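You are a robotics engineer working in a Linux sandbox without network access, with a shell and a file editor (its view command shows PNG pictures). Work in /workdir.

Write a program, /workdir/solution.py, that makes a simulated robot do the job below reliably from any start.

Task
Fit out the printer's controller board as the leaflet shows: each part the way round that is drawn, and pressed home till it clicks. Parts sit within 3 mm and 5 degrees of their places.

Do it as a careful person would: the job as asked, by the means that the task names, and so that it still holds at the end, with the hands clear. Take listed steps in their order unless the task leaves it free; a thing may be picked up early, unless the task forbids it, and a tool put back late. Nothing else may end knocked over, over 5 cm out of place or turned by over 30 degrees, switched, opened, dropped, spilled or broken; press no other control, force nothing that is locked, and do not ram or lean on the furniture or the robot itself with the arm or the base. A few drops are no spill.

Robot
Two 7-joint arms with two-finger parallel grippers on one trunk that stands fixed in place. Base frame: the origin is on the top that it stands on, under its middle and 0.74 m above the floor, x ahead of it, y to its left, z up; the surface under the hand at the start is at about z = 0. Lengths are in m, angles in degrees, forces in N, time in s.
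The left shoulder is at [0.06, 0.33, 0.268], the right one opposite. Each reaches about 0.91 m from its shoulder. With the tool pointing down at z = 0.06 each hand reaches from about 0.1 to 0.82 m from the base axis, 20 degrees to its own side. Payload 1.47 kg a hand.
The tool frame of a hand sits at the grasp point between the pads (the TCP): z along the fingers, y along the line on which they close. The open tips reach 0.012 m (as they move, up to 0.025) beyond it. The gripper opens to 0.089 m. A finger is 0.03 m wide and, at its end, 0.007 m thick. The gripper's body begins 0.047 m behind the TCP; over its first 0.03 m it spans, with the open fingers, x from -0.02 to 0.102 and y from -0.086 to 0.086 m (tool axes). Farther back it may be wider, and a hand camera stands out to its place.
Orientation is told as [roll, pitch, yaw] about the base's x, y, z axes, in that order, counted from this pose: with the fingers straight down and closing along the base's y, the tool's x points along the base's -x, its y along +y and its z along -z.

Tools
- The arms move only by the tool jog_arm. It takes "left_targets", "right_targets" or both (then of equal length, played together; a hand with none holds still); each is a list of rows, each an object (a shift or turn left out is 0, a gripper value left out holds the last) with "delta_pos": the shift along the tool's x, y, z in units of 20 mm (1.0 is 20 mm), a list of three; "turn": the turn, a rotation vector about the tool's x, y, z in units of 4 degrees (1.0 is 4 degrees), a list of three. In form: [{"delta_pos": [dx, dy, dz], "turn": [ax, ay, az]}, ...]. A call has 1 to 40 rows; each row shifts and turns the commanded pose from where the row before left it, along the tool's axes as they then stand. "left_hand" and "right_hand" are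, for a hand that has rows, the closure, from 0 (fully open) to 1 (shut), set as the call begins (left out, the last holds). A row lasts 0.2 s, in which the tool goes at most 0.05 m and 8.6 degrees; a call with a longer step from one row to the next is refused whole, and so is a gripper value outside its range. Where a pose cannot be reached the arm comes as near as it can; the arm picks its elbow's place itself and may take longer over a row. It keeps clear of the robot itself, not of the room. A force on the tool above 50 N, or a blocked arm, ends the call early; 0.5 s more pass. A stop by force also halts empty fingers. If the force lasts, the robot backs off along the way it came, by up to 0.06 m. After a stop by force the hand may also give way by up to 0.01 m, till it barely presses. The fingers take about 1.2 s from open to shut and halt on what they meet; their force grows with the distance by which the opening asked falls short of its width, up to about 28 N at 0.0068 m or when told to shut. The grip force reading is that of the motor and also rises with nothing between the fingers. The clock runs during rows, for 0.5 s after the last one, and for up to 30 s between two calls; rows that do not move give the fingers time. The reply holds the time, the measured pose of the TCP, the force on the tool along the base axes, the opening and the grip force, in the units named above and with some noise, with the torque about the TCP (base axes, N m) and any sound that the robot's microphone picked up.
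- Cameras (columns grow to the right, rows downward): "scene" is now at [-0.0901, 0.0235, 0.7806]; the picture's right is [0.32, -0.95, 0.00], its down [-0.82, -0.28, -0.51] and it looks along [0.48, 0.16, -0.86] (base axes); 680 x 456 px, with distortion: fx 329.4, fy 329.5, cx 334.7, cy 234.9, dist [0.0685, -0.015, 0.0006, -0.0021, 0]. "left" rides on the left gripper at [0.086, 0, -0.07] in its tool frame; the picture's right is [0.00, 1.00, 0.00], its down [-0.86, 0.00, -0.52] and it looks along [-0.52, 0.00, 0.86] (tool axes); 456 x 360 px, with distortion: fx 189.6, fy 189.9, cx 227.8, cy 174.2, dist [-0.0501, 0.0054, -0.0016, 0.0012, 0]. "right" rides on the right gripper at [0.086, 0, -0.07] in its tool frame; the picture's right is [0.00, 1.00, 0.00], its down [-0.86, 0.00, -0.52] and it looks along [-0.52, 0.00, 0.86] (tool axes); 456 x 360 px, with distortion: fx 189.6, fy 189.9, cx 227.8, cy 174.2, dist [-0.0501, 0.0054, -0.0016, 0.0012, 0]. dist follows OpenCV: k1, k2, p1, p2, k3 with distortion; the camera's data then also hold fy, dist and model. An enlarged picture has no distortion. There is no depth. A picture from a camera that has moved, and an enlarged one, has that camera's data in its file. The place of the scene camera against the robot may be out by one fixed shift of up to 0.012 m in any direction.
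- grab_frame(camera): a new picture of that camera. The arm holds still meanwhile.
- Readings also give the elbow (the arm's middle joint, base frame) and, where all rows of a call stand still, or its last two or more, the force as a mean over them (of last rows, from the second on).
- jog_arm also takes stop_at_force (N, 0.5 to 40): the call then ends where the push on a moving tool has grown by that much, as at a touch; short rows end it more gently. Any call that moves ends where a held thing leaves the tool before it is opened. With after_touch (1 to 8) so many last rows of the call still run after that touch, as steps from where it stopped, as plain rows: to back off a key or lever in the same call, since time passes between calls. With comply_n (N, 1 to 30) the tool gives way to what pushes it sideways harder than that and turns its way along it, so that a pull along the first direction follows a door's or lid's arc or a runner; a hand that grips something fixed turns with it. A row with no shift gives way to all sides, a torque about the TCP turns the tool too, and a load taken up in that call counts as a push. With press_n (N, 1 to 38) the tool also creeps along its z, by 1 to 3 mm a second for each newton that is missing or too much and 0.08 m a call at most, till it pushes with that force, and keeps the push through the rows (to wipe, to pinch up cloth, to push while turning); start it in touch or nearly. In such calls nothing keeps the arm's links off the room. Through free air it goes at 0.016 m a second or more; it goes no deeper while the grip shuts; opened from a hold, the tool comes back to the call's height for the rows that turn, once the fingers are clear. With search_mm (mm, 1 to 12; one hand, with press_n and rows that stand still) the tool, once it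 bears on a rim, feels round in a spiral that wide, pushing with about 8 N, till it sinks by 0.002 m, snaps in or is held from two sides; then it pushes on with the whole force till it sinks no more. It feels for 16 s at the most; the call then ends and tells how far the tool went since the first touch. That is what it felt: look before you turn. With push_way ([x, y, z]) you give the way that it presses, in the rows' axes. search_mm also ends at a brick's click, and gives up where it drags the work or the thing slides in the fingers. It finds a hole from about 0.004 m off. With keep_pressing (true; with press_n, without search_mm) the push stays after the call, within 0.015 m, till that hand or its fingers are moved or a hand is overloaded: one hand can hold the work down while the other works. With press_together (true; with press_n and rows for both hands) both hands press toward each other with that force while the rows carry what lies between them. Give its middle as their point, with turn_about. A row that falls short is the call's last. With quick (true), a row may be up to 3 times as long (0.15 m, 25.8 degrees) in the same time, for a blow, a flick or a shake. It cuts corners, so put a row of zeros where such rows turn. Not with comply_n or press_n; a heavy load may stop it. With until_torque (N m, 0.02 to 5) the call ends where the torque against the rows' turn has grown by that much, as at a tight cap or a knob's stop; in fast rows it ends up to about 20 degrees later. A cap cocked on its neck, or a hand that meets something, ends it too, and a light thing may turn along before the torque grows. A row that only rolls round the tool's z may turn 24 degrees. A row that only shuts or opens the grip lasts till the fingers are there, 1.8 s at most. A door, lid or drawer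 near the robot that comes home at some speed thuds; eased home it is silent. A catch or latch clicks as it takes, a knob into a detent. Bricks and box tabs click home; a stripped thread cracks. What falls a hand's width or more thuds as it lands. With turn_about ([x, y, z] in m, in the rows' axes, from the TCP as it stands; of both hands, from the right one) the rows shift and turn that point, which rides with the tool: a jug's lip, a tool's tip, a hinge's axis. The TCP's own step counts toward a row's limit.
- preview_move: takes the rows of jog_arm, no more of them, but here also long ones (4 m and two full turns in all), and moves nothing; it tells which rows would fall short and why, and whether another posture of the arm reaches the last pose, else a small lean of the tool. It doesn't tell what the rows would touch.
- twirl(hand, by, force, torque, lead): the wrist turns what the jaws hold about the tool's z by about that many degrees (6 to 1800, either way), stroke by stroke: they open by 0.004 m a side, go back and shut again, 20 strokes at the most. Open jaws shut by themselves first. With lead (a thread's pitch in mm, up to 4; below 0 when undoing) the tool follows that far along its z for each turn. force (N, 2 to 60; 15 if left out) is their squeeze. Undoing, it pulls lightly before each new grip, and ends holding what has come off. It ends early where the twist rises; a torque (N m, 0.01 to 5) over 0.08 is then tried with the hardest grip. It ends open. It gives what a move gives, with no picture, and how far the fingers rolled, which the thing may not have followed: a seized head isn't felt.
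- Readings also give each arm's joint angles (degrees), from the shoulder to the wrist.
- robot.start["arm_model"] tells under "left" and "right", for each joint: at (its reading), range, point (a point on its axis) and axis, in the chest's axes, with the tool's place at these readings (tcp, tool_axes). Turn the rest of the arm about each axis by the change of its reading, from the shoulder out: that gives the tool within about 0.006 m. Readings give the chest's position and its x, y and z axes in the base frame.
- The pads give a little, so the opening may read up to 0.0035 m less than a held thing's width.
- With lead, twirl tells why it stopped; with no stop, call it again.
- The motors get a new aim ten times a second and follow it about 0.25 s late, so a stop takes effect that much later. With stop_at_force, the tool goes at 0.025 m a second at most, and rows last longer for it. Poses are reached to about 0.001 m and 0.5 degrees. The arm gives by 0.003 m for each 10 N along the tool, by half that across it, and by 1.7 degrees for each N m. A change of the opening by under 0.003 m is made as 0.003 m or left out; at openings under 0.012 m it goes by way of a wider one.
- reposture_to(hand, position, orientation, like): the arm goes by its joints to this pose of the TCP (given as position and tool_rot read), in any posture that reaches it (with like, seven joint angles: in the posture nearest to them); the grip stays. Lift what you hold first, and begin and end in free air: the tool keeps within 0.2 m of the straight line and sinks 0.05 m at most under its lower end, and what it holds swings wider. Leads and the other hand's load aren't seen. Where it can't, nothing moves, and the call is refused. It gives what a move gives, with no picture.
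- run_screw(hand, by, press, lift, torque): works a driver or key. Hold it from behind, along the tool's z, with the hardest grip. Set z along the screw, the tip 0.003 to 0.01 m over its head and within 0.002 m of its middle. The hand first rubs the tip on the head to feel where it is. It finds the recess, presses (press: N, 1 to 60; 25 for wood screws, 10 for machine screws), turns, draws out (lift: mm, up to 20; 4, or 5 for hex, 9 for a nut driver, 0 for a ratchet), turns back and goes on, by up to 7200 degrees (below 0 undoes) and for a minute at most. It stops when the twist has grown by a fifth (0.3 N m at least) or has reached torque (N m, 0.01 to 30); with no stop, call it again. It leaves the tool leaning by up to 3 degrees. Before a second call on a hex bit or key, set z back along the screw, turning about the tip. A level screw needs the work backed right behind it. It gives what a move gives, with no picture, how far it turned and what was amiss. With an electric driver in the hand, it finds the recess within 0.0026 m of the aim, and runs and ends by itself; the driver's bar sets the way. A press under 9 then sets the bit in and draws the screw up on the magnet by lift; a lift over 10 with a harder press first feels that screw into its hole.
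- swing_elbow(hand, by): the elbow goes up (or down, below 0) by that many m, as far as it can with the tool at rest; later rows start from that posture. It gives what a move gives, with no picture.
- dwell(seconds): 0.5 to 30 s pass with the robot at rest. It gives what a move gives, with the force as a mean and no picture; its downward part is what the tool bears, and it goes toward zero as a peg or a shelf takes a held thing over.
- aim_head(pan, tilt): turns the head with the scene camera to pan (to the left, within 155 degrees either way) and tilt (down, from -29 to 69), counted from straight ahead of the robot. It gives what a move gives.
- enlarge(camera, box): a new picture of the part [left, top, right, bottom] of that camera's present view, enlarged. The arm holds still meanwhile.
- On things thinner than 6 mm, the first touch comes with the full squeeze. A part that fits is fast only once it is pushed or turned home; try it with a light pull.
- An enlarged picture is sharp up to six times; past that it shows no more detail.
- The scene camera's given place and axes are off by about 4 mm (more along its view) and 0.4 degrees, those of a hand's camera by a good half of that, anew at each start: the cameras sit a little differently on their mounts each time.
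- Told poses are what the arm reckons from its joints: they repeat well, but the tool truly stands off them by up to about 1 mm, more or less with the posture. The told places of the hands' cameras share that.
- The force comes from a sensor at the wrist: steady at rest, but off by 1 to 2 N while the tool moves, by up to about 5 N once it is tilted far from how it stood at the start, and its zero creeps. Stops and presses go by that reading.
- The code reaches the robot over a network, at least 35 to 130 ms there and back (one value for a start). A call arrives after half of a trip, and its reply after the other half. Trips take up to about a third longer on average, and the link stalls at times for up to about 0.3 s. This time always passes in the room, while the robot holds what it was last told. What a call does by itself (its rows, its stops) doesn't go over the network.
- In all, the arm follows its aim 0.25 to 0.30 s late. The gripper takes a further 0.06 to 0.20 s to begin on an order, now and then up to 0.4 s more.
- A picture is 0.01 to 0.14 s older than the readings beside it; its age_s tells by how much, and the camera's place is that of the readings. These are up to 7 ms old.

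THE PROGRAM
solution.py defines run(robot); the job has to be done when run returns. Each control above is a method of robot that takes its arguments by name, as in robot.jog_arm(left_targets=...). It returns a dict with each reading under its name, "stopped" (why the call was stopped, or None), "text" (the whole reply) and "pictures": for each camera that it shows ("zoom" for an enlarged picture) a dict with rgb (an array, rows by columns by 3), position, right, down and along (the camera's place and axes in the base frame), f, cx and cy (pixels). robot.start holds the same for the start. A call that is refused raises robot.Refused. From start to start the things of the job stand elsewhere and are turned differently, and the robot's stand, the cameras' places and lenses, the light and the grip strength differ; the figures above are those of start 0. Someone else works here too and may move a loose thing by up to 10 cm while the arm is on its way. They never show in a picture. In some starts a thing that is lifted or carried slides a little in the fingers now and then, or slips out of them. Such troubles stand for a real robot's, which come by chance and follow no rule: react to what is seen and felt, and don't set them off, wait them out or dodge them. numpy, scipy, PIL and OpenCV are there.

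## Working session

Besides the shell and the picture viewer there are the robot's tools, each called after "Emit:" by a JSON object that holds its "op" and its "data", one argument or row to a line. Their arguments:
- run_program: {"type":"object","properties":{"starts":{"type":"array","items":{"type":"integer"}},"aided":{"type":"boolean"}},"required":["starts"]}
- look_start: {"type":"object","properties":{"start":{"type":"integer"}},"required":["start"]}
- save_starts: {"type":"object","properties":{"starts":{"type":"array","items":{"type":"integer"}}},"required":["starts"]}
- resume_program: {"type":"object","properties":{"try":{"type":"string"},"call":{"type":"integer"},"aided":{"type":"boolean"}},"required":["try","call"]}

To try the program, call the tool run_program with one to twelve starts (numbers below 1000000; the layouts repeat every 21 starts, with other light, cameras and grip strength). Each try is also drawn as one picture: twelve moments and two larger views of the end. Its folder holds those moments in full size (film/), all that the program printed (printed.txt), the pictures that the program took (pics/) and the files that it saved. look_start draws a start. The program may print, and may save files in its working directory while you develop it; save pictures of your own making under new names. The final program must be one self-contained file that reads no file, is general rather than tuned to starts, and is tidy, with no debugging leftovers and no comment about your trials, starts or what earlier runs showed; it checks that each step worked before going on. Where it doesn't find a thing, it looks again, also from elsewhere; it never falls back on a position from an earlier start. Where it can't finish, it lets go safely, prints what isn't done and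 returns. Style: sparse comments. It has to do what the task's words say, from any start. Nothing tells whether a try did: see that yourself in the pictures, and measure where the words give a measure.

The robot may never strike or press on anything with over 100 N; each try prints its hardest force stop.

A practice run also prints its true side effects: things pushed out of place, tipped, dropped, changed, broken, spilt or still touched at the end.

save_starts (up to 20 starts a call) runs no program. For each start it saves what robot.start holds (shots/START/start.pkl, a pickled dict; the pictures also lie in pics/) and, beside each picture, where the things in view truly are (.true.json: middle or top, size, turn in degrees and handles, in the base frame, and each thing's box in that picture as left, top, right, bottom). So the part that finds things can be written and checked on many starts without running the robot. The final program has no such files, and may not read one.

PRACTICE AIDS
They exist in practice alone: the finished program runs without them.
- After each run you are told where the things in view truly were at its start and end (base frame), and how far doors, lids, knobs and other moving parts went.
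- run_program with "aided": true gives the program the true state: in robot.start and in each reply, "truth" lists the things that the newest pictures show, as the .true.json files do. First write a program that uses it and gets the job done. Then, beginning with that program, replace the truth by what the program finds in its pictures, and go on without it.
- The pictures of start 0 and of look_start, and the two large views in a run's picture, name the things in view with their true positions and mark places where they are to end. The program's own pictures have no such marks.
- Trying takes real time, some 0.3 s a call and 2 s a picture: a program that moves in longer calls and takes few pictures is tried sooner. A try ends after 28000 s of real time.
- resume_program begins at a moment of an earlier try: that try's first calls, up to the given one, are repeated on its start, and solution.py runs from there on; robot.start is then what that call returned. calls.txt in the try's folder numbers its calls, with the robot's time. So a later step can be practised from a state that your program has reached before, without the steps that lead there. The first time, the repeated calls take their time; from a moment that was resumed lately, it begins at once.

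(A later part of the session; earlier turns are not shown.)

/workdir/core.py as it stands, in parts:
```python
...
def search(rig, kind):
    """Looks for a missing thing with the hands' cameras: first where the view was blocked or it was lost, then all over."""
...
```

Emit:
{"op": "run_program", "data": {
  "starts": [3,1,5],
  "aided": true
}}

```text
start 3: the program ran to its end; ended at 779 s after 572 calls; force stops 1, the hardest at 50 N; side effects: none; picture: runs/029_start3/film.png
truly, at the start (base frame, m): controller board middle [0.34, 0.27, 0.044], turned -134.0 degrees; pillar middle [0.265, 0.132, 0.018], turned -176.0 degrees; pillar middle [0.291, 0.092, 0.018], turned -53.0 degrees; yellow relay middle [0.217, 0.174, 0.008], turned -15.0 degrees; motor driver middle [0.592, 0.546, 0.008], turned 140.0 degrees; motor driver middle [0.714, 0.428, 0.008], turned -114.0 degrees; wide terminal middle [0.701, 0.482, 0.007], turned -28.0 degrees; motor driver middle [0.482, 0.486, 0.008], turned -154.0 degrees; motor driver middle [0.426, 0.182, 0.008], turned 166.0 degrees; blue fuse middle [0.255, 0.017, 0.002], turned 145.0 degrees; blue fuse middle [0.572, 0.371, 0.002], turned 80.0 degrees; radio module middle [0.191, 0.072, 0.008], turned -81.0 degrees; motor driver middle [0.53, 0.314, 0.008], turned 112.0 degrees; narrow terminal middle [0.228, -0.101, 0.007], turned 10.0 degrees; narrow terminal middle [0.354, 0.136, 0.007], turned -88.0 degrees; memory card middle [0.331, 0.002, 0.02], turned -143.0 degrees
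truly, at the end (base frame, m): controller board middle [0.34, 0.27, 0.044], turned -134.0 degrees; pillar middle [0.265, 0.132, 0.018], turned -176.0 degrees; pillar middle [0.291, 0.092, 0.018], turned -53.0 degrees; yellow relay middle [0.217, 0.174, 0.008], turned -15.0 degrees; motor driver middle [0.592, 0.546, 0.008], turned 140.0 degrees; motor driver middle [0.714, 0.428, 0.008], turned -114.0 degrees; wide terminal middle [0.701, 0.482, 0.007], turned -28.0 degrees; motor driver middle [0.482, 0.486, 0.008], turned -154.0 degrees; motor driver middle [0.426, 0.182, 0.008], turned 166.0 degrees; blue fuse middle [0.255, 0.017, 0.002], turned 145.0 degrees; blue fuse middle [0.572, 0.371, 0.002], turned 80.0 degrees; radio module middle [0.191, 0.072, 0.008], turned -81.0 degrees; motor driver middle [0.53, 0.314, 0.008], turned 112.0 degrees; narrow terminal middle [0.228, -0.101, 0.007], turned 10.0 degrees; narrow terminal middle [0.354, 0.136, 0.007], turned -88.0 degrees; memory card middle [0.315, -0.199, 0.001], turned -126.0 degrees

start 1: the program ran to its end; ended at 657 s after 508 calls; force stops 1, the hardest at 50 N; side effects: none; picture: runs/029_start1/film.png
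truly, at the start (base frame, m): controller board middle [0.525, 0.075, 0.044], turned -84.0 degrees; pillar middle [0.29, 0.07, 0.018], turned -55.0 degrees; pillar middle [0.319, -0.168, 0.018], turned -101.0 degrees; yellow relay middle [0.215, 0.13, 0.008], turned -57.0 degrees; motor driver middle [0.539, -0.073, 0.008], turned -165.0 degrees; motor driver middle [0.819, 0.092, 0.008], turned 101.0 degrees; wide terminal middle [0.755, 0.035, 0.007], turned 94.0 degrees; motor driver middle [0.645, 0.098, 0.008], turned -139.0 degrees; motor driver middle [0.642, -0.117, 0.008], turned -71.0 degrees; blue fuse middle [0.451, 0.285, 0.002], turned -13.0 degrees; blue fuse middle [0.391, 0.002, 0.002], turned -87.0 degrees; radio module middle [0.403, 0.105, 0.008], turned -8.0 degrees; motor driver middle [0.722, -0.075, 0.008], turned -166.0 degrees; narrow terminal middle [0.329, 0.048, 0.007], turned -79.0 degrees; narrow terminal middle [0.2, -0.001, 0.007], turned 149.0 degrees; memory card middle [0.304, -0.029, 0.02], turned 180.0 degrees
truly, at the end (base frame, m): controller board middle [0.525, 0.075, 0.044], turned -84.0 degrees; pillar middle [0.29, 0.07, 0.018], turned -55.0 degrees; pillar middle [0.319, -0.168, 0.018], turned -101.0 degrees; yellow relay middle [0.215, 0.13, 0.008], turned -57.0 degrees; motor driver middle [0.539, -0.073, 0.008], turned -165.0 degrees; motor driver middle [0.819, 0.092, 0.008], turned 101.0 degrees; wide terminal middle [0.755, 0.035, 0.007], turned 94.0 degrees; motor driver middle [0.645, 0.098, 0.008], turned -139.0 degrees; motor driver middle [0.642, -0.117, 0.008], turned -71.0 degrees; blue fuse middle [0.451, 0.285, 0.002], turned -13.0 degrees; blue fuse middle [0.391, 0.002, 0.002], turned -87.0 degrees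; radio module middle [0.403, 0.105, 0.008], turned -8.0 degrees; motor driver middle [0.722, -0.075, 0.008], turned -166.0 degrees; narrow terminal middle [0.329, 0.048, 0.007], turned -79.0 degrees; narrow terminal middle [0.2, -0.001, 0.007], turned 149.0 degrees; memory card middle [0.328, 0.205, 0.105], turned -65.0 degrees

start 5: the program ran to its end; ended at 295 s after 196 calls; force stops 1, the hardest at 50 N; side effects: none; picture: runs/029_start5/film.png
truly, at the start (base frame, m): controller board middle [0.283, 0.252, 0.044], turned -117.0 degrees; pillar middle [0.291, -0.067, 0.018], turned -98.0 degrees; pillar middle [0.071, 0.064, 0.018], turned -170.0 degrees; yellow relay middle [0.395, 0.054, 0.008], turned -40.0 degrees; motor driver middle [0.657, 0.472, 0.008], turned 166.0 degrees; motor driver middle [0.478, 0.294, 0.008], turned 0.0 degrees; wide terminal middle [0.324, 0.52, 0.007], turned 34.0 degrees; motor driver middle [0.452, 0.39, 0.008], turned -8.0 degrees; motor driver middle [0.683, 0.425, 0.008], turned -104.0 degrees; blue fuse middle [0.456, 0.218, 0.002], turned -43.0 degrees; blue fuse middle [0.534, 0.244, 0.002], turned 170.0 degrees; radio module middle [0.443, 0.17, 0.008], turned 48.0 degrees; motor driver middle [0.374, 0.125, 0.008], turned -132.0 degrees; narrow terminal middle [0.07, 0.168, 0.007], turned -85.0 degrees; narrow terminal middle [0.146, 0.102, 0.007], turned -113.0 degrees; memory card middle [0.188, -0.046, 0.02], turned -127.0 degrees
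truly, at the end (base frame, m): controller board middle [0.283, 0.252, 0.044], turned -117.0 degrees; pillar middle [0.291, -0.067, 0.018], turned -98.0 degrees; pillar middle [0.071, 0.064, 0.018], turned -170.0 degrees; yellow relay middle [0.395, 0.054, 0.008], turned -40.0 degrees; motor driver middle [0.657, 0.472, 0.008], turned 166.0 degrees; motor driver middle [0.478, 0.294, 0.008], turned 0.0 degrees; wide terminal middle [0.324, 0.52, 0.007], turned 34.0 degrees; motor driver middle [0.452, 0.39, 0.008], turned -8.0 degrees; motor driver middle [0.683, 0.425, 0.008], turned -104.0 degrees; blue fuse middle [0.456, 0.218, 0.002], turned -43.0 degrees; blue fuse middle [0.534, 0.244, 0.002], turned 170.0 degrees; radio module middle [0.443, 0.17, 0.008], turned 48.0 degrees; motor driver middle [0.374, 0.125, 0.008], turned -132.0 degrees; narrow terminal middle [0.07, 0.168, 0.007], turned -85.0 degrees; narrow terminal middle [0.146, 0.102, 0.007], turned -113.0 degrees; memory card middle [0.36, -0.017, 0.001], turned 46.0 degrees
```

```bash
cd /workdir; grep -h TRIAL runs/029_start*/log.txt | awk '{printf "%s u%s h%5.2f f%.0f/%.0f w%.1f>%.1f g%s %s\n",$4,$6,$8,$11,$12,$14,$15,$17,($18=="")?"":"STOP"}' | sort -k2,2 -k3,3 | tr -d '[]' | paste - - | column -t -s$'\t'; grep -h -A12 CRASH runs/029_start*/log.txt | grep -E "Trouble|Error"
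```

```text
<run_path>.Trouble: the card is not where it was
ValueError: min() iterable argument is emptybash: column: command not found
```

```bash
cd /workdir && grep -H TRIAL runs/029_start*/log.txt | python -c "
import sys,re
R=[]
for l in sys.stdin:
    m=re.search(r'start(\d+).*TRIAL (\d+) (\S+) (\S+) high (\S+) f (\S+) (\S+) (\S+) w (\S+) (\S+) \[(\S+)\] \[(\S+)\] (.*)',l)
    s,a,p,u,h,f0,f1,f2,w1,w2,g1,g2,st=m.groups()
    R.append((float(u),float(h),f's{s} a{a} u{u} h{float(h):.1f} f{float(f1):.0f}/{float(f2):.0f} w{float(w1):.1f}>{float(w2):.1f} g{float(g2):.0f}'+(' STOP' if st.strip() else '')))
R.sort()
for i in range(0,len(R),3): print(' | '.join(r[2].ljust(44) for r in R[i:i+3]))
"
```

```text
s3 a32 u0 h-0.7 f1/2 w31.6>31.2 g28          | s5 a32 u0 h-0.6 f0/5 w0.0>0.0 g23 STOP       | s3 a32 u0 h-0.5 f-0/0 w31.6>31.6 g28        
s1 a32 u0 h-0.4 f-0/2 w31.1>31.1 g28         | s5 a24 u0 h-0.3 f0/4 w0.0>0.0 g23 STOP       | s3 a24 u0 h-0.3 f0/1 w23.9>23.9 g28         
s1 a24 u0 h-0.3 f0/1 w24.1>24.1 g28          | s3 a24 u0 h-0.3 f0/1 w23.9>23.9 g28          | s5 a24 u0 h-0.3 f0/3 w0.0>0.0 g23 STOP      
s1 a24 u0 h-0.3 f0/1 w24.1>24.1 g28          | s3 a24 u0 h-0.2 f0/1 w23.9>23.9 g28          | s1 a32 u0 h0.2 f0/3 w0.0>0.0 g22 STOP       
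s3 a32 u0 h0.2 f-0/0 w0.0>0.0 g22 STOP       | s1 a32 u0 h0.3 f-0/-0 w0.0>0.0 g22 STOP      | s5 a32 u0 h0.4 f0/3 w0.0>0.0 g23 STOP       
s1 a32 u0 h0.4 f-0/3 w0.0>0.0 g22 STOP       | s3 a24 u0 h0.4 f0/1 w23.9>23.9 g28           | s3 a32 u0 h0.4 f0/2 w0.0>0.0 g20 STOP       
s5 a24 u0 h0.4 f-0/2 w0.0>0.0 g23 STOP       | s3 a32 u0 h0.5 f0/3 w0.0>0.0 g20 STOP        | s3 a32 u0 h0.5 f1/4 w0.0>0.0 g22 STOP       
s1 a24 u0 h0.6 f-1/-0 w23.3>23.3 g28         | s1 a24 u0 h0.7 f0/0 w23.3>23.3 g28           | s3 a24 u0 h0.7 f0/0 w23.2>23.2 g28          
s3 a24 u0 h0.8 f1/1 w23.2>23.2 g28           | s1 a24 u0 h0.8 f0/0 w23.3>23.3 g28           | s1 a32 u0 h1.5 f-0/0 w30.3>30.7 g28         
s1 a32 u1.50 h-0.8 f1/3 w31.4>31.4 g3        | s1 a32 u1.50 h-0.7 f0/-0 w31.4>31.4 g2 STOP  | s3 a32 u1.50 h-0.7 f1/1 w31.6>31.6 g3       
s1 a24 u1.50 h-0.3 f0/-0 w24.1>24.1 g27 STOP | s5 a32 u1.50 h-0.3 f-0/4 w30.5>30.5 g0       | s3 a24 u1.50 h-0.3 f0/-0 w23.9>23.9 g3 STOP 
s3 a24 u1.50 h-0.2 f0/-0 w23.7>23.7 g3       | s1 a24 u1.50 h-0.2 f0/1 w24.1>22.6 g0 STOP   | s3 a24 u1.50 h-0.2 f0/-0 w32.3>32.3 g0 STOP 
s5 a24 u1.50 h-0.1 f0/4 w22.7>22.7 g0        | s1 a32 u1.50 h0.1 f-0/-0 w31.4>31.4 g2       | s1 a32 u1.50 h0.3 f0/0 w31.1>31.1 g2        
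s3 a32 u1.50 h0.3 f0/0 w31.6>31.6 g3         | s3 a24 u1.50 h0.4 f0/0 w23.7>23.7 g1         | s3 a32 u1.50 h0.4 f0/0 w31.2>31.2 g2        
s1 a32 u1.50 h0.4 f-0/-0 w31.1>31.1 g1       | s1 a24 u1.50 h0.6 f0/0 w24.1>24.1 g4 STOP    | s3 a32 u1.50 h0.6 f0/0 w31.2>31.2 g2        
s3 a24 u1.50 h0.6 f-0/-0 w23.7>23.7 g1       | s3 a32 u1.50 h0.6 f-0/0 w31.2>31.2 g1        | s1 a24 u1.50 h0.6 f-0/0 w23.7>22.9 g0       
s3 a32 u1.50 h0.6 f0/0 w31.2>31.2 g2         | s3 a24 u1.50 h0.6 f-1/-1 w23.7>23.7 g2       | s1 a24 u1.50 h0.7 f0/0 w23.7>23.7 g2        
s3 a24 u4 h-0.7 f0/1 w23.9>23.9 g19          | s3 a32 u4 h-0.6 f0/0 w31.6>31.6 g17          | s3 a32 u4 h-0.6 f1/1 w31.6>31.6 g19         
s1 a32 u4 h-0.5 f1/2 w31.4>31.4 g19          | s1 a24 u4 h-0.5 f0/0 w24.1>24.1 g19          | s1 a32 u4 h-0.5 f-0/3 w31.4>31.4 g18        
s5 a32 u4 h-0.4 f0/2 w28.3>28.3 g0 STOP      | s3 a24 u4 h-0.3 f0/0 w23.9>23.9 g18          | s3 a24 u4 h-0.3 f0/0 w23.9>23.9 g18         
s3 a24 u4 h-0.3 f0/0 w23.9>23.9 g18          | s1 a24 u4 h-0.3 f0/0 w24.1>24.1 g17          | s1 a24 u4 h-0.2 f0/0 w24.1>24.1 g17         
s3 a32 u4 h-0.1 f0/2 w31.6>31.6 g17          | s3 a32 u4 h0.1 f0/2 w23.9>23.9 g0 STOP       | s1 a32 u4 h0.1 f-0/2 w28.1>28.1 g0 STOP     
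s1 a32 u4 h0.3 f-0/0 w28.1>28.1 g0 STOP      | s3 a32 u4 h0.3 f0/1 w28.4>28.4 g0 STOP       | s1 a32 u4 h0.4 f-0/0 w27.8>27.8 g0 STOP     
s5 a32 u4 h0.4 f-0/1 w28.3>28.3 g0 STOP      | s1 a24 u4 h0.6 f-0/0 w23.3>23.3 g18          | s3 a32 u4 h0.6 f1/1 w31.6>31.6 g18          
s1 a32 u4 h0.6 f-0/0 w28.5>28.5 g0 STOP      | s1 a24 u4 h0.6 f0/0 w23.3>23.3 g16           | s5 a24 u4 h0.6 f0/4 w19.9>20.4 g0           
s1 a24 u4 h0.6 f0/0 w23.3>23.3 g18           | s3 a24 u4 h0.6 f-0/-0 w23.2>23.2 g19         | s3 a24 u4 h0.9 f-1/0 w23.2>23.2 g17         
```

```bash
cd /workdir && wc -l src/* && cat src/k_skills*
```

```text
    88 src/a_head.py
    79 src/b_kin.py
   118 src/c_shapes.py
   197 src/d_things.py
   355 src/e_vision.py
   204 src/f_space.py
   344 src/g_rig.py
   203 src/h_find.py
   294 src/i_plan.py
   133 src/j_look.py
   359 src/k_skills.py
    96 src/l_main.py
  2470 total


# ---------------------------------------------------------------- handling

def depth(thing, grip):
    """How far a thing reaches in between the fingers."""
    inmost = apply(grip.held, corners(thing.shape.lo, thing.shape.hi))[:, 2].min()
    return min(tip_reach(grip.width) - inmost, 0.03)


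def shut(arm, thing, grip):
    """Closes the fingers on a thing and makes sure that they have it; one that lay astray may be had anyhow."""
    arm.grip(0)
    note('shut', arm.hand, thing.kind.name, arm.width * 1000, 'for', grip.width * 1000, 'F', arm.reading('grip_force'), arm.force, diff(thing.T @ inv(grip.held), arm.T))  #D
    anyhow = thing.astray and not thing.kind.large
    if not (arm.width > 1.2 * MM if anyhow else -min(0.004, grip.width / 2) < arm.width - grip.width < 0.002):
        raise Trouble(f'the fingers did not close on the {thing.kind.name}')
    thing.rebase(arm)
    thing.own[1, 3] += (apply(grip.held, thing.shape.middle) - apply(thing.own, thing.shape.middle))[1]
    arm.holds_at, thing.misses, thing.proven = arm.width, 0, True
    arm.rig.last_seen.pop(thing.kind, None)


def lift(arm):
    """Lifts the load, aslant if something overhangs it, and by feel if it may be caught."""
    thing, space = arm.load, arm.space()
    pts = apply(thing.own, thing.shape.rough.edges[:, :3])
    balls = np.vstack([hand_balls(arm.width), np.c_[pts, np.zeros(len(pts))]])
    ways = sorted(disc_of_shifts(0.6, 0.3) + Z, key=norm)
    way = next((way for way in ways if space.room(place(shifted(arm.T, spaced(0.012, 0.1, 0.007)[:, None] * way), balls)).min() > MM), Z)
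    top = shifted(arm.T, 0.1 * way)
    if (thing.astray or norm(way) > 1) and arm.feel(shifted(arm.T, 0.04 * way), 0.004, 7):
        raise arm.rig.lose(thing, 'is caught')
    arm.toward(top, step=0.02)


def pick(way, thing, first):
    """Takes up a loose thing; the hand is over it, and first is a picture from there."""
    arm, grip, kind = way.arm, way.grip, thing.kind
    over = backed(thing.T @ inv(grip.held), 0.105)
    if gap(arm.T, over) > 0.008:
        arm.go(over, tolerance=4, still=0)
    arm.go(backed(thing.T @ inv(grip.held), depth(thing, grip) + 0.008 + 0.006 * thing.astray), width=way.opening)
    pics = [first, arm.look(thing.middle, thing.shape.radius + 0.008)]
    keep('pick ' + thing.kind.name, pics[1], tool=arm.T, T0=thing.T, first=bare(first))  #D
    if thing.base:
        thing.T = shake_in(pics[1], thing, 2.5)
    lean = 0.7 if thing.lies_flat else 3
    found = sharpen(pics, thing, doubt((3, 3, 1.5 if thing.level is None else 0.6), (lean, lean, 5)))
    if found < (0.25 if thing.astray else 0.4):
        raise Trouble(f'the {kind.name} has moved')
    thing.proven |= found > 0.55
    target, zero = thing.T @ inv(grip.held), arm.force
    touch = thing.lies_flat and lowest(target, grip.width) < thing.level + 0.0015
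    if arm.feel(backed(target, 0.002 * touch), 0.004, 5):
        note('met', diff(target, arm.T), depth(thing, grip) * 1000)  #D
        if not thing.astray or gap(arm.T, target) > depth(thing, grip) - 0.002:
            raise Trouble('the fingers met something')
        target, touch = backed(arm.T, 0.0005), False
    elif touch and arm.feel(shifted(target, -0.003 * Z), 0.0008, 3):
        ground = lowest(arm.T, arm.width) - thing.level
        note('touch', diff(target, arm.T), ground * 1000, arm.force, v=2)  #D
        if ground > 0.0025:
            raise Trouble('the fingers met something')
        target, thing.T = shifted(target, ground * Z), shifted(thing.T, ground * Z)
    if touch:
        # The tips stay on the ground, or they would ride up over a thin thing's edges.
        arm.bear(3, zero)
    elif gap(arm.T, target) > 1.3 * MM:
        arm.go(target)
    shut(arm, thing, grip)
    lift(arm)
    check_load(arm)


def drag(rig, thing):
    """Slides a thing into the open with the shut finger tips."""
    found = (thing.astray or rig.troubles > 3) and not thing.kind.large and not thing.base and dragging(rig, thing)
    if not found:
        raise Trouble(f'there is no way to take up a {thing.kind.name}')
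    (arm, path, q), believed = found, thing.T
    note('drag', thing.kind.name, thing.middle * 1000, diff(path[0], path[-1]))  #D
    arm.travel(q)
    arm.grip(OPEN)
    look_around(arm, thing)
    if gap(believed, thing.T) > 0.004:
        return
    arm.go(backed(path[0], 0.012), width=0)
    if not arm.feel(backed(path[0], -0.004), 0.001, 3) or gap(arm.T, path[0]) > 0.004:
        raise rig.lose(thing, 'is not under the finger tips')
    note('on', diff(path[0], arm.T), arm.force)  #D
    arm.jog(between(path[0], path[-1], np.linspace(0, 1, 21)[1:]) @ inv(path[0]) @ arm.aim, press_n=5)
    note('dragged', diff(path[-1], arm.T), arm.force)  #D
    thing.T = path[-1] @ inv(path[0]) @ thing.T
    arm.back_off(0.1)


def fetch(rig, plan):
    """Has a close look at a loose part, and takes it up if the plan for it still holds."""
    kind = plan.kind
    if missing(rig, kind):
        search(rig, kind)
    loose = [thing for thing in rig.all(kind) if thing.base is not rig.board]
    for thing in loose:
        thing.settle()
        if thing.misses > (0 if thing.astray else 1):
            raise rig.lose(thing.base or thing, 'has to be looked at anew')
    loose = [thing for thing in loose if thing.astray] or loose
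    if kind is CARD and loose[0].base and loose[0].vague:
        read_card(rig, loose[0])
    thing, way = plan.pick(sorted(loose, key=lambda thing: (thing.misses, thing.vague, norm(thing.middle - rig.board.middle))))
    if not way:
        return drag(rig, thing)
    note('way', kind.name, thing.middle * 1000, way.arm.hand, 'open', way.opening * 1000, way.grip.width * 1000, 'tilt', np.degrees(np.arccos(-(thing.T @ inv(way.grip.held))[2, 2].clip(-1, 1))))  #D
    arm, believed, vague = way.arm, thing.T, thing.vague
    arm.travel(way.q)
    first = look_around(arm, thing)
    path = np.array([backed(thing.T @ inv(way.grip.held), by) for by in (0.105, 0.05, 0)])
    way = reach(arm, thing, way.grip)
    if way and gap(arm.T, path[0]) < 0.04 and angle(arm.T, path[0]) < 20 and arm.space(thing).along(arm.q, path, way.opening) is not None:
        thing.misses += 1
        pick(way, thing, first)
    elif gap(believed, thing.T) < 0.002 and angle(believed, thing.T) < 3:
        arm.barred.append(arm.q)
        raise Trouble(f'the {kind.name} can not be taken up from here')
    elif not vague and gap(believed, thing.T) > 0.008:
        thing.misses += 1


def hand_over(giver, q, way):
    """Passes the part to the other hand, which takes it by its top."""
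    thing, taker, grip = giver.load, way.arm, way.grip
    giver.travel(q)
    if check_load(giver):
        return
    taker.travel(way.q)
    thing.misses += 1
    first = taker.look(thing.middle, thing.shape.radius + 0.012)
    keep('meet ' + thing.kind.name, first, tool=taker.T, T0=thing.T)  #D
    seen = Thing(thing.kind, shake_in(first, thing, 6), level=None)
    spread = doubt((1.5, 1.5, 1.5), (1.5, 1.5, 1.5))
    sharpen([first.of(thing)], seen, spread)
    taker.go(backed(seen.T @ inv(grip.held), depth(seen, grip) + 0.007), width=way.opening)
    pic = taker.look(seen.middle, seen.shape.radius + 0.008)
    keep('take ' + thing.kind.name, pic, tool=taker.T, T0=seen.T)  #D
    if sharpen([first.of(thing), pic.of(thing)], seen, spread) < 0.3:
        raise Trouble(f'the {thing.kind.name} is not where the other hand should have it')
    note('meet', diff(thing.T, seen.T), v=2)  #D
    target = seen.T @ inv(grip.held)
    if taker.feel(target, 0.003, 4):
        raise Trouble('the hands met')
    if gap(taker.T, target) > 1.3 * MM:
        taker.go(target)
    thing.T = seen.T
    shut(taker, thing, grip)
    giver.grip(giver.width + 0.008)
    giver.back_off(0.09)
    check_load(taker)


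def put_down(arm, plan, onward=True):
    """Lays the load on a free place on the table."""
    thing, kind = arm.load, arm.load.kind
    found = onward and plan.lay_by(arm, thing, arm.hold) or plan.lay_by(arm, thing, arm.hold, False)
    if not found:
        raise Trouble(f'there is no place to lay the {kind.name} down')
    rest, there, way = found
    note('lay', kind.name, there[:3, 3] * 1000, 'up', there[2, :3], 'tool', (there @ inv(thing.own))[2, 2])  #D
    tool = there @ inv(thing.own)
    arm.travel(way.q)
    check_load(arm)
    low = min(lowest(tool, arm.width), apply(tool @ thing.own, thing.shape.edges[:, :3])[:, 2].min())
    arm.go(shifted(tool, ((0.025 if thing.astray else 0.008) - low) * Z), tolerance=3)
    arm.feel(shifted(tool, (-0.006 - low) * Z), 0.001, 3)
    thing.base, thing.own, thing.level, thing.misses = None, rest, 0.0, 0
    arm.grip(way.opening)
    arm.back_off(0.1)


# ---------------------------------------------------------------- fitting

def push(arm, forces, zero, sink, rocking=None):
    """Pushes straight down, harder step by step, till a click is heard or the tool has sunk so far; returns how far it sank.

    rocking is a frame about which the tool tips to and fro at each step, which frees a part that is wedged.
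    """
    clicks, start = arm.rig.clicks, arm.T[2, 3]
    for force, rock in itertools.product(forces, range(1 + (rocking is not None))):
        stopped = arm.rock(rocking, 2) if rock else arm.bear(force, zero)
        note('rock' if rock else 'push', force, arm.force - zero, (arm.T[2, 3] - start) * 1000, arm.rig.clicks - clicks, v=2)  #D
        if stopped or arm.rig.clicks > clicks or start - arm.T[2, 3] > sink:
            break
    return start - arm.T[2, 3]


def lower(arm, by, zero):
    """Lowers the load by so much at most, giving way to the side, till it bears firmly or clicks."""
    clicks, floor = arm.rig.clicks, arm.T[2, 3] - by
    for _ in range(6):
        touched = arm.feel(shifted(arm.aim, (floor - arm.aim[2, 3]) * Z), 0.0008, 7)
        note('lower', touched, (arm.T[2, 3] - floor) * 1000, arm.force - zero, v=2)  #D
        if not touched or arm.rig.clicks > clicks or push(arm, (9, 12), zero, 0.0015) < 0.0009 or arm.rig.clicks > clicks:
            return


def press_home(arm, thing):
    """Presses on a part that stands in its seat with the shut fingers; returns whether it clicked or is felt to be home."""
    kind, clicks = thing.kind, arm.rig.clicks
    top = 0.0075 if kind is BRIDGE else kind.shape.hi[2]
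    turns = thing.T @ pose(rot(2, np.arange(0, 360, 90)) @ DOWN, (top + tip_reach(0)) * Z)
    home = turns[angle(turns, arm.T).argmin()]
    for attempt in range(3):
        arm.go(backed(home, kind.travel + 0.003))
        arm.grip(0)
        zero = arm.force
        touched = arm.feel(backed(home, -0.002), 0.0008, 3)
        proud = arm.T[2, 3] - home[2, 3]
        note('proud', kind.name, proud * 1000, touched, diff(home, arm.T))  #D
        if not touched or proud > kind.travel - 0.0005:
            return False
        if attempt:
            proud -= push(arm, (12, 20, 28, 36), zero, proud + 0.0015, shifted(thing.T, (top + proud) * Z))
        if arm.rig.clicks == clicks:
            proud -= push(arm, (15, 23, 30, 36, 41, 45, 48, 51)[3 * bool(attempt):], zero, proud + 0.0025)
        note('pressed', kind.name, proud * 1000, arm.rig.clicks - clicks)  #D
        arm.relax()
        if arm.rig.clicks > clicks:
            return True
    return abs(proud) < 0.0012


class Fitting:
    """The fitting of the part that an arm holds into the seat at T."""

    def __init__(self, arm, T):
        self.arm, self.thing, self.kind, self.board = arm, arm.load, arm.load.kind, arm.rig.board
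        self.seat = inv(self.board.T) @ T
        self.clicks, self.zero = arm.rig.clicks, None

    @property
    def rim(self):
        return self.board.T @ shifted(self.seat, self.kind.travel * Z)

    @property
    def height(self):
        """How far the part's foot is above the rim."""
        return (self.thing.T - self.rim)[2, 3]

    @property
    def clicked(self):
        return self.arm.rig.clicks > self.clicks

    def over(self, height, aside=np.zeros(3)):
        """The pose of the tool that holds the part so high over the rim, and so far aside in the board's axes."""
        return shifted(self.rim, self.board.T[:3, :3] @ (aside + height * Z)) @ inv(self.thing.own)

    def close_up(self):
        pic = self.arm.look(apply(self.rim, 0.01 * Z), self.kind.shape.radius + 0.018)
        keep('seat ' + self.kind.name, pic, T0=self.board.T, tool=self.arm.T, held=self.thing.own, seat=self.seat)  #D
        return pic

    def fit_board(self, pics, spread):
        pics[-1].blockers[self.thing] = self.thing.shape, self.thing.T
        if sharpen(pics, self.board, spread) < 0.35 and not self.kind.large:
            raise Trouble('the board is not where it was')

    def land(self, wide):
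        """Sets the foot on the rim, beside the seat: that gives the depth, which one camera can't tell closely.

        Returns False if the part has moved in the fingers.
        """
        arm, thing, beside = self.arm, self.thing, self.kind.beside
        arm.go(self.over(0.009, beside), still=2)
        self.zero, close = arm.force, self.close_up()
        if check_load(arm, close):
            return False
        self.fit_board([wide, close], doubt((1, 1, 0.7), (0.15, 0.15, 0.5)))
        arm.go(self.over(0.007, beside))
        if not arm.feel(self.over(-0.004, beside), 0.0006, 2.5) or self.height > 0.0055:
            raise Trouble(f'the {self.kind.name} does not land on the rim of its seat')
        note('rim', self.kind.name, arm.hand, self.height * 1000)  #D
        thing.T = shifted(thing.T, -self.height * Z)
        return True

    def enter(self, nudge):
        """Lines the part up with its seat and pushes it in as far as the fingers' hold allows; returns whether it stands."""
        arm, thing, kind = self.arm, self.thing, self.kind
        close = self.close_up()
        sharpen([close], thing, doubt((1, 0.5, 0.05), (1, 2, 1), arm.T[:3, :3]))
        self.fit_board([close], doubt((1, 1, 0), (0, 0, 0.15)))
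        aside = nudge * unit((inv(self.board.T) @ arm.T)[:3, 0] * (1, 1, 0))
        arm.jog([shifted(arm.aim, (0.002 - self.height) * Z), self.over(0.002, aside)])
        note('aim', diff(self.over(0.002, aside), arm.T), v=2)  #D
        lower(arm, kind.travel + 0.004, self.zero)
        note('lowered', kind.name, self.height * 1000, 'of', kind.travel * 1000, diff(self.over(self.height), arm.T), arm.force - self.zero, arm.rig.clicks - self.clicks)  #D
        for _ in range(3):
            if not self.clicked and kind is not PILLAR and self.height < -0.6 * MM:
                if self.height > -3 * MM:
                    push(arm, (15, 18, 21, 24), self.zero, self.height + 3.3 * MM, self.rim)
                else:
                    push(arm, (17,), self.zero, 1)
            arm.relax()
            if self.clicked:
                return True
            check_load(arm)
            note('in', kind.name, self.height * 1000, diff(self.board.T @ self.seat, thing.T))  #D
            if not -2.5 * MM < self.height < -0.6 * MM:
                break
        enough = 3 * MM - kind.travel if kind is PILLAR else -1.7 * MM
        return -3 * MM - kind.travel < self.height < enough and thing.T[2, 2] > (0.9995 if kind.large else 0.99)

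    def let_go(self):
        """Leaves the part in its seat, and presses it home unless it has clicked or needs no pressing."""
        arm, thing = self.arm, self.thing
        inmost, standing = depth(thing, arm.hold), thing.T
        thing.base, thing.own = self.board, self.seat
        try:
            arm.grip(arm.width + 0.005)
            if not self.clicked and self.kind is not PILLAR:
                arm.back_off(inmost + 0.005)
                if not press_home(arm, thing):
                    raise Trouble(f'the {self.kind.name} does not click home')
        except Trouble:
            thing.base, thing.own, thing.level, thing.misses = None, standing, None, 0
            raise
        finally:
            arm.back_off(0.08)


def peek(arm):
    """Shifts a wide load across the board, so that the hand's camera sees past it."""
    for by in (0.07, -0.12):
        path = shifted(arm.T, np.linspace(0, by, 4)[:, None] * arm.rig.board.T[:3, 1])
        space = arm.space(other=arm.other.q)
        if space.room(place(path, arm.balls())).min() > 0.01 and space.along(arm.q, path, arm.width) is not None:
            return arm.toward(path[-1])


def insert(arm, T, q):
    """Sets the load into its seat, which is at T, and presses it home."""
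    fitting, thing, kind = Fitting(arm, T), arm.load, arm.load.kind
    arm.travel(q)
    above, slid = arm.T, check_load(arm)
    if kind.large:
        peek(arm)
    wide = find_board(arm, arm.rig.board.middle if kind.large else T[:3, 3])
    if slid or gap(above, fitting.over(0.07)) > 0.025 or angle(above, fitting.over(0)) > 10:
        return
    if kind.large:
        arm.toward(above, still=0)
    thing.misses += 1
    if not fitting.land(wide):
        return arm.back_off(0.062)
    if not any(fitting.enter(nudge * MM) for nudge in (0, 0.9, -0.9)):
        arm.toward(shifted(arm.T, (0.005 - min(fitting.height, 0)) * Z), step=0.004)
        raise Trouble(f'the {kind.name} does not go in')
    fitting.let_go()
    show('fitted', [(arm.look(thing.middle, kind.shape.radius + 0.01).of(thing), thing.shape, thing.T)])  #D
    note('FITTED', kind.name, [(t['name'], t['centre'], t['yaw'], t['tilt']) for t in _D['truth'] if norm(np.array(t['centre']) - thing.middle) < 0.012], thing.middle * 1000, heading(thing.T))  #D
```

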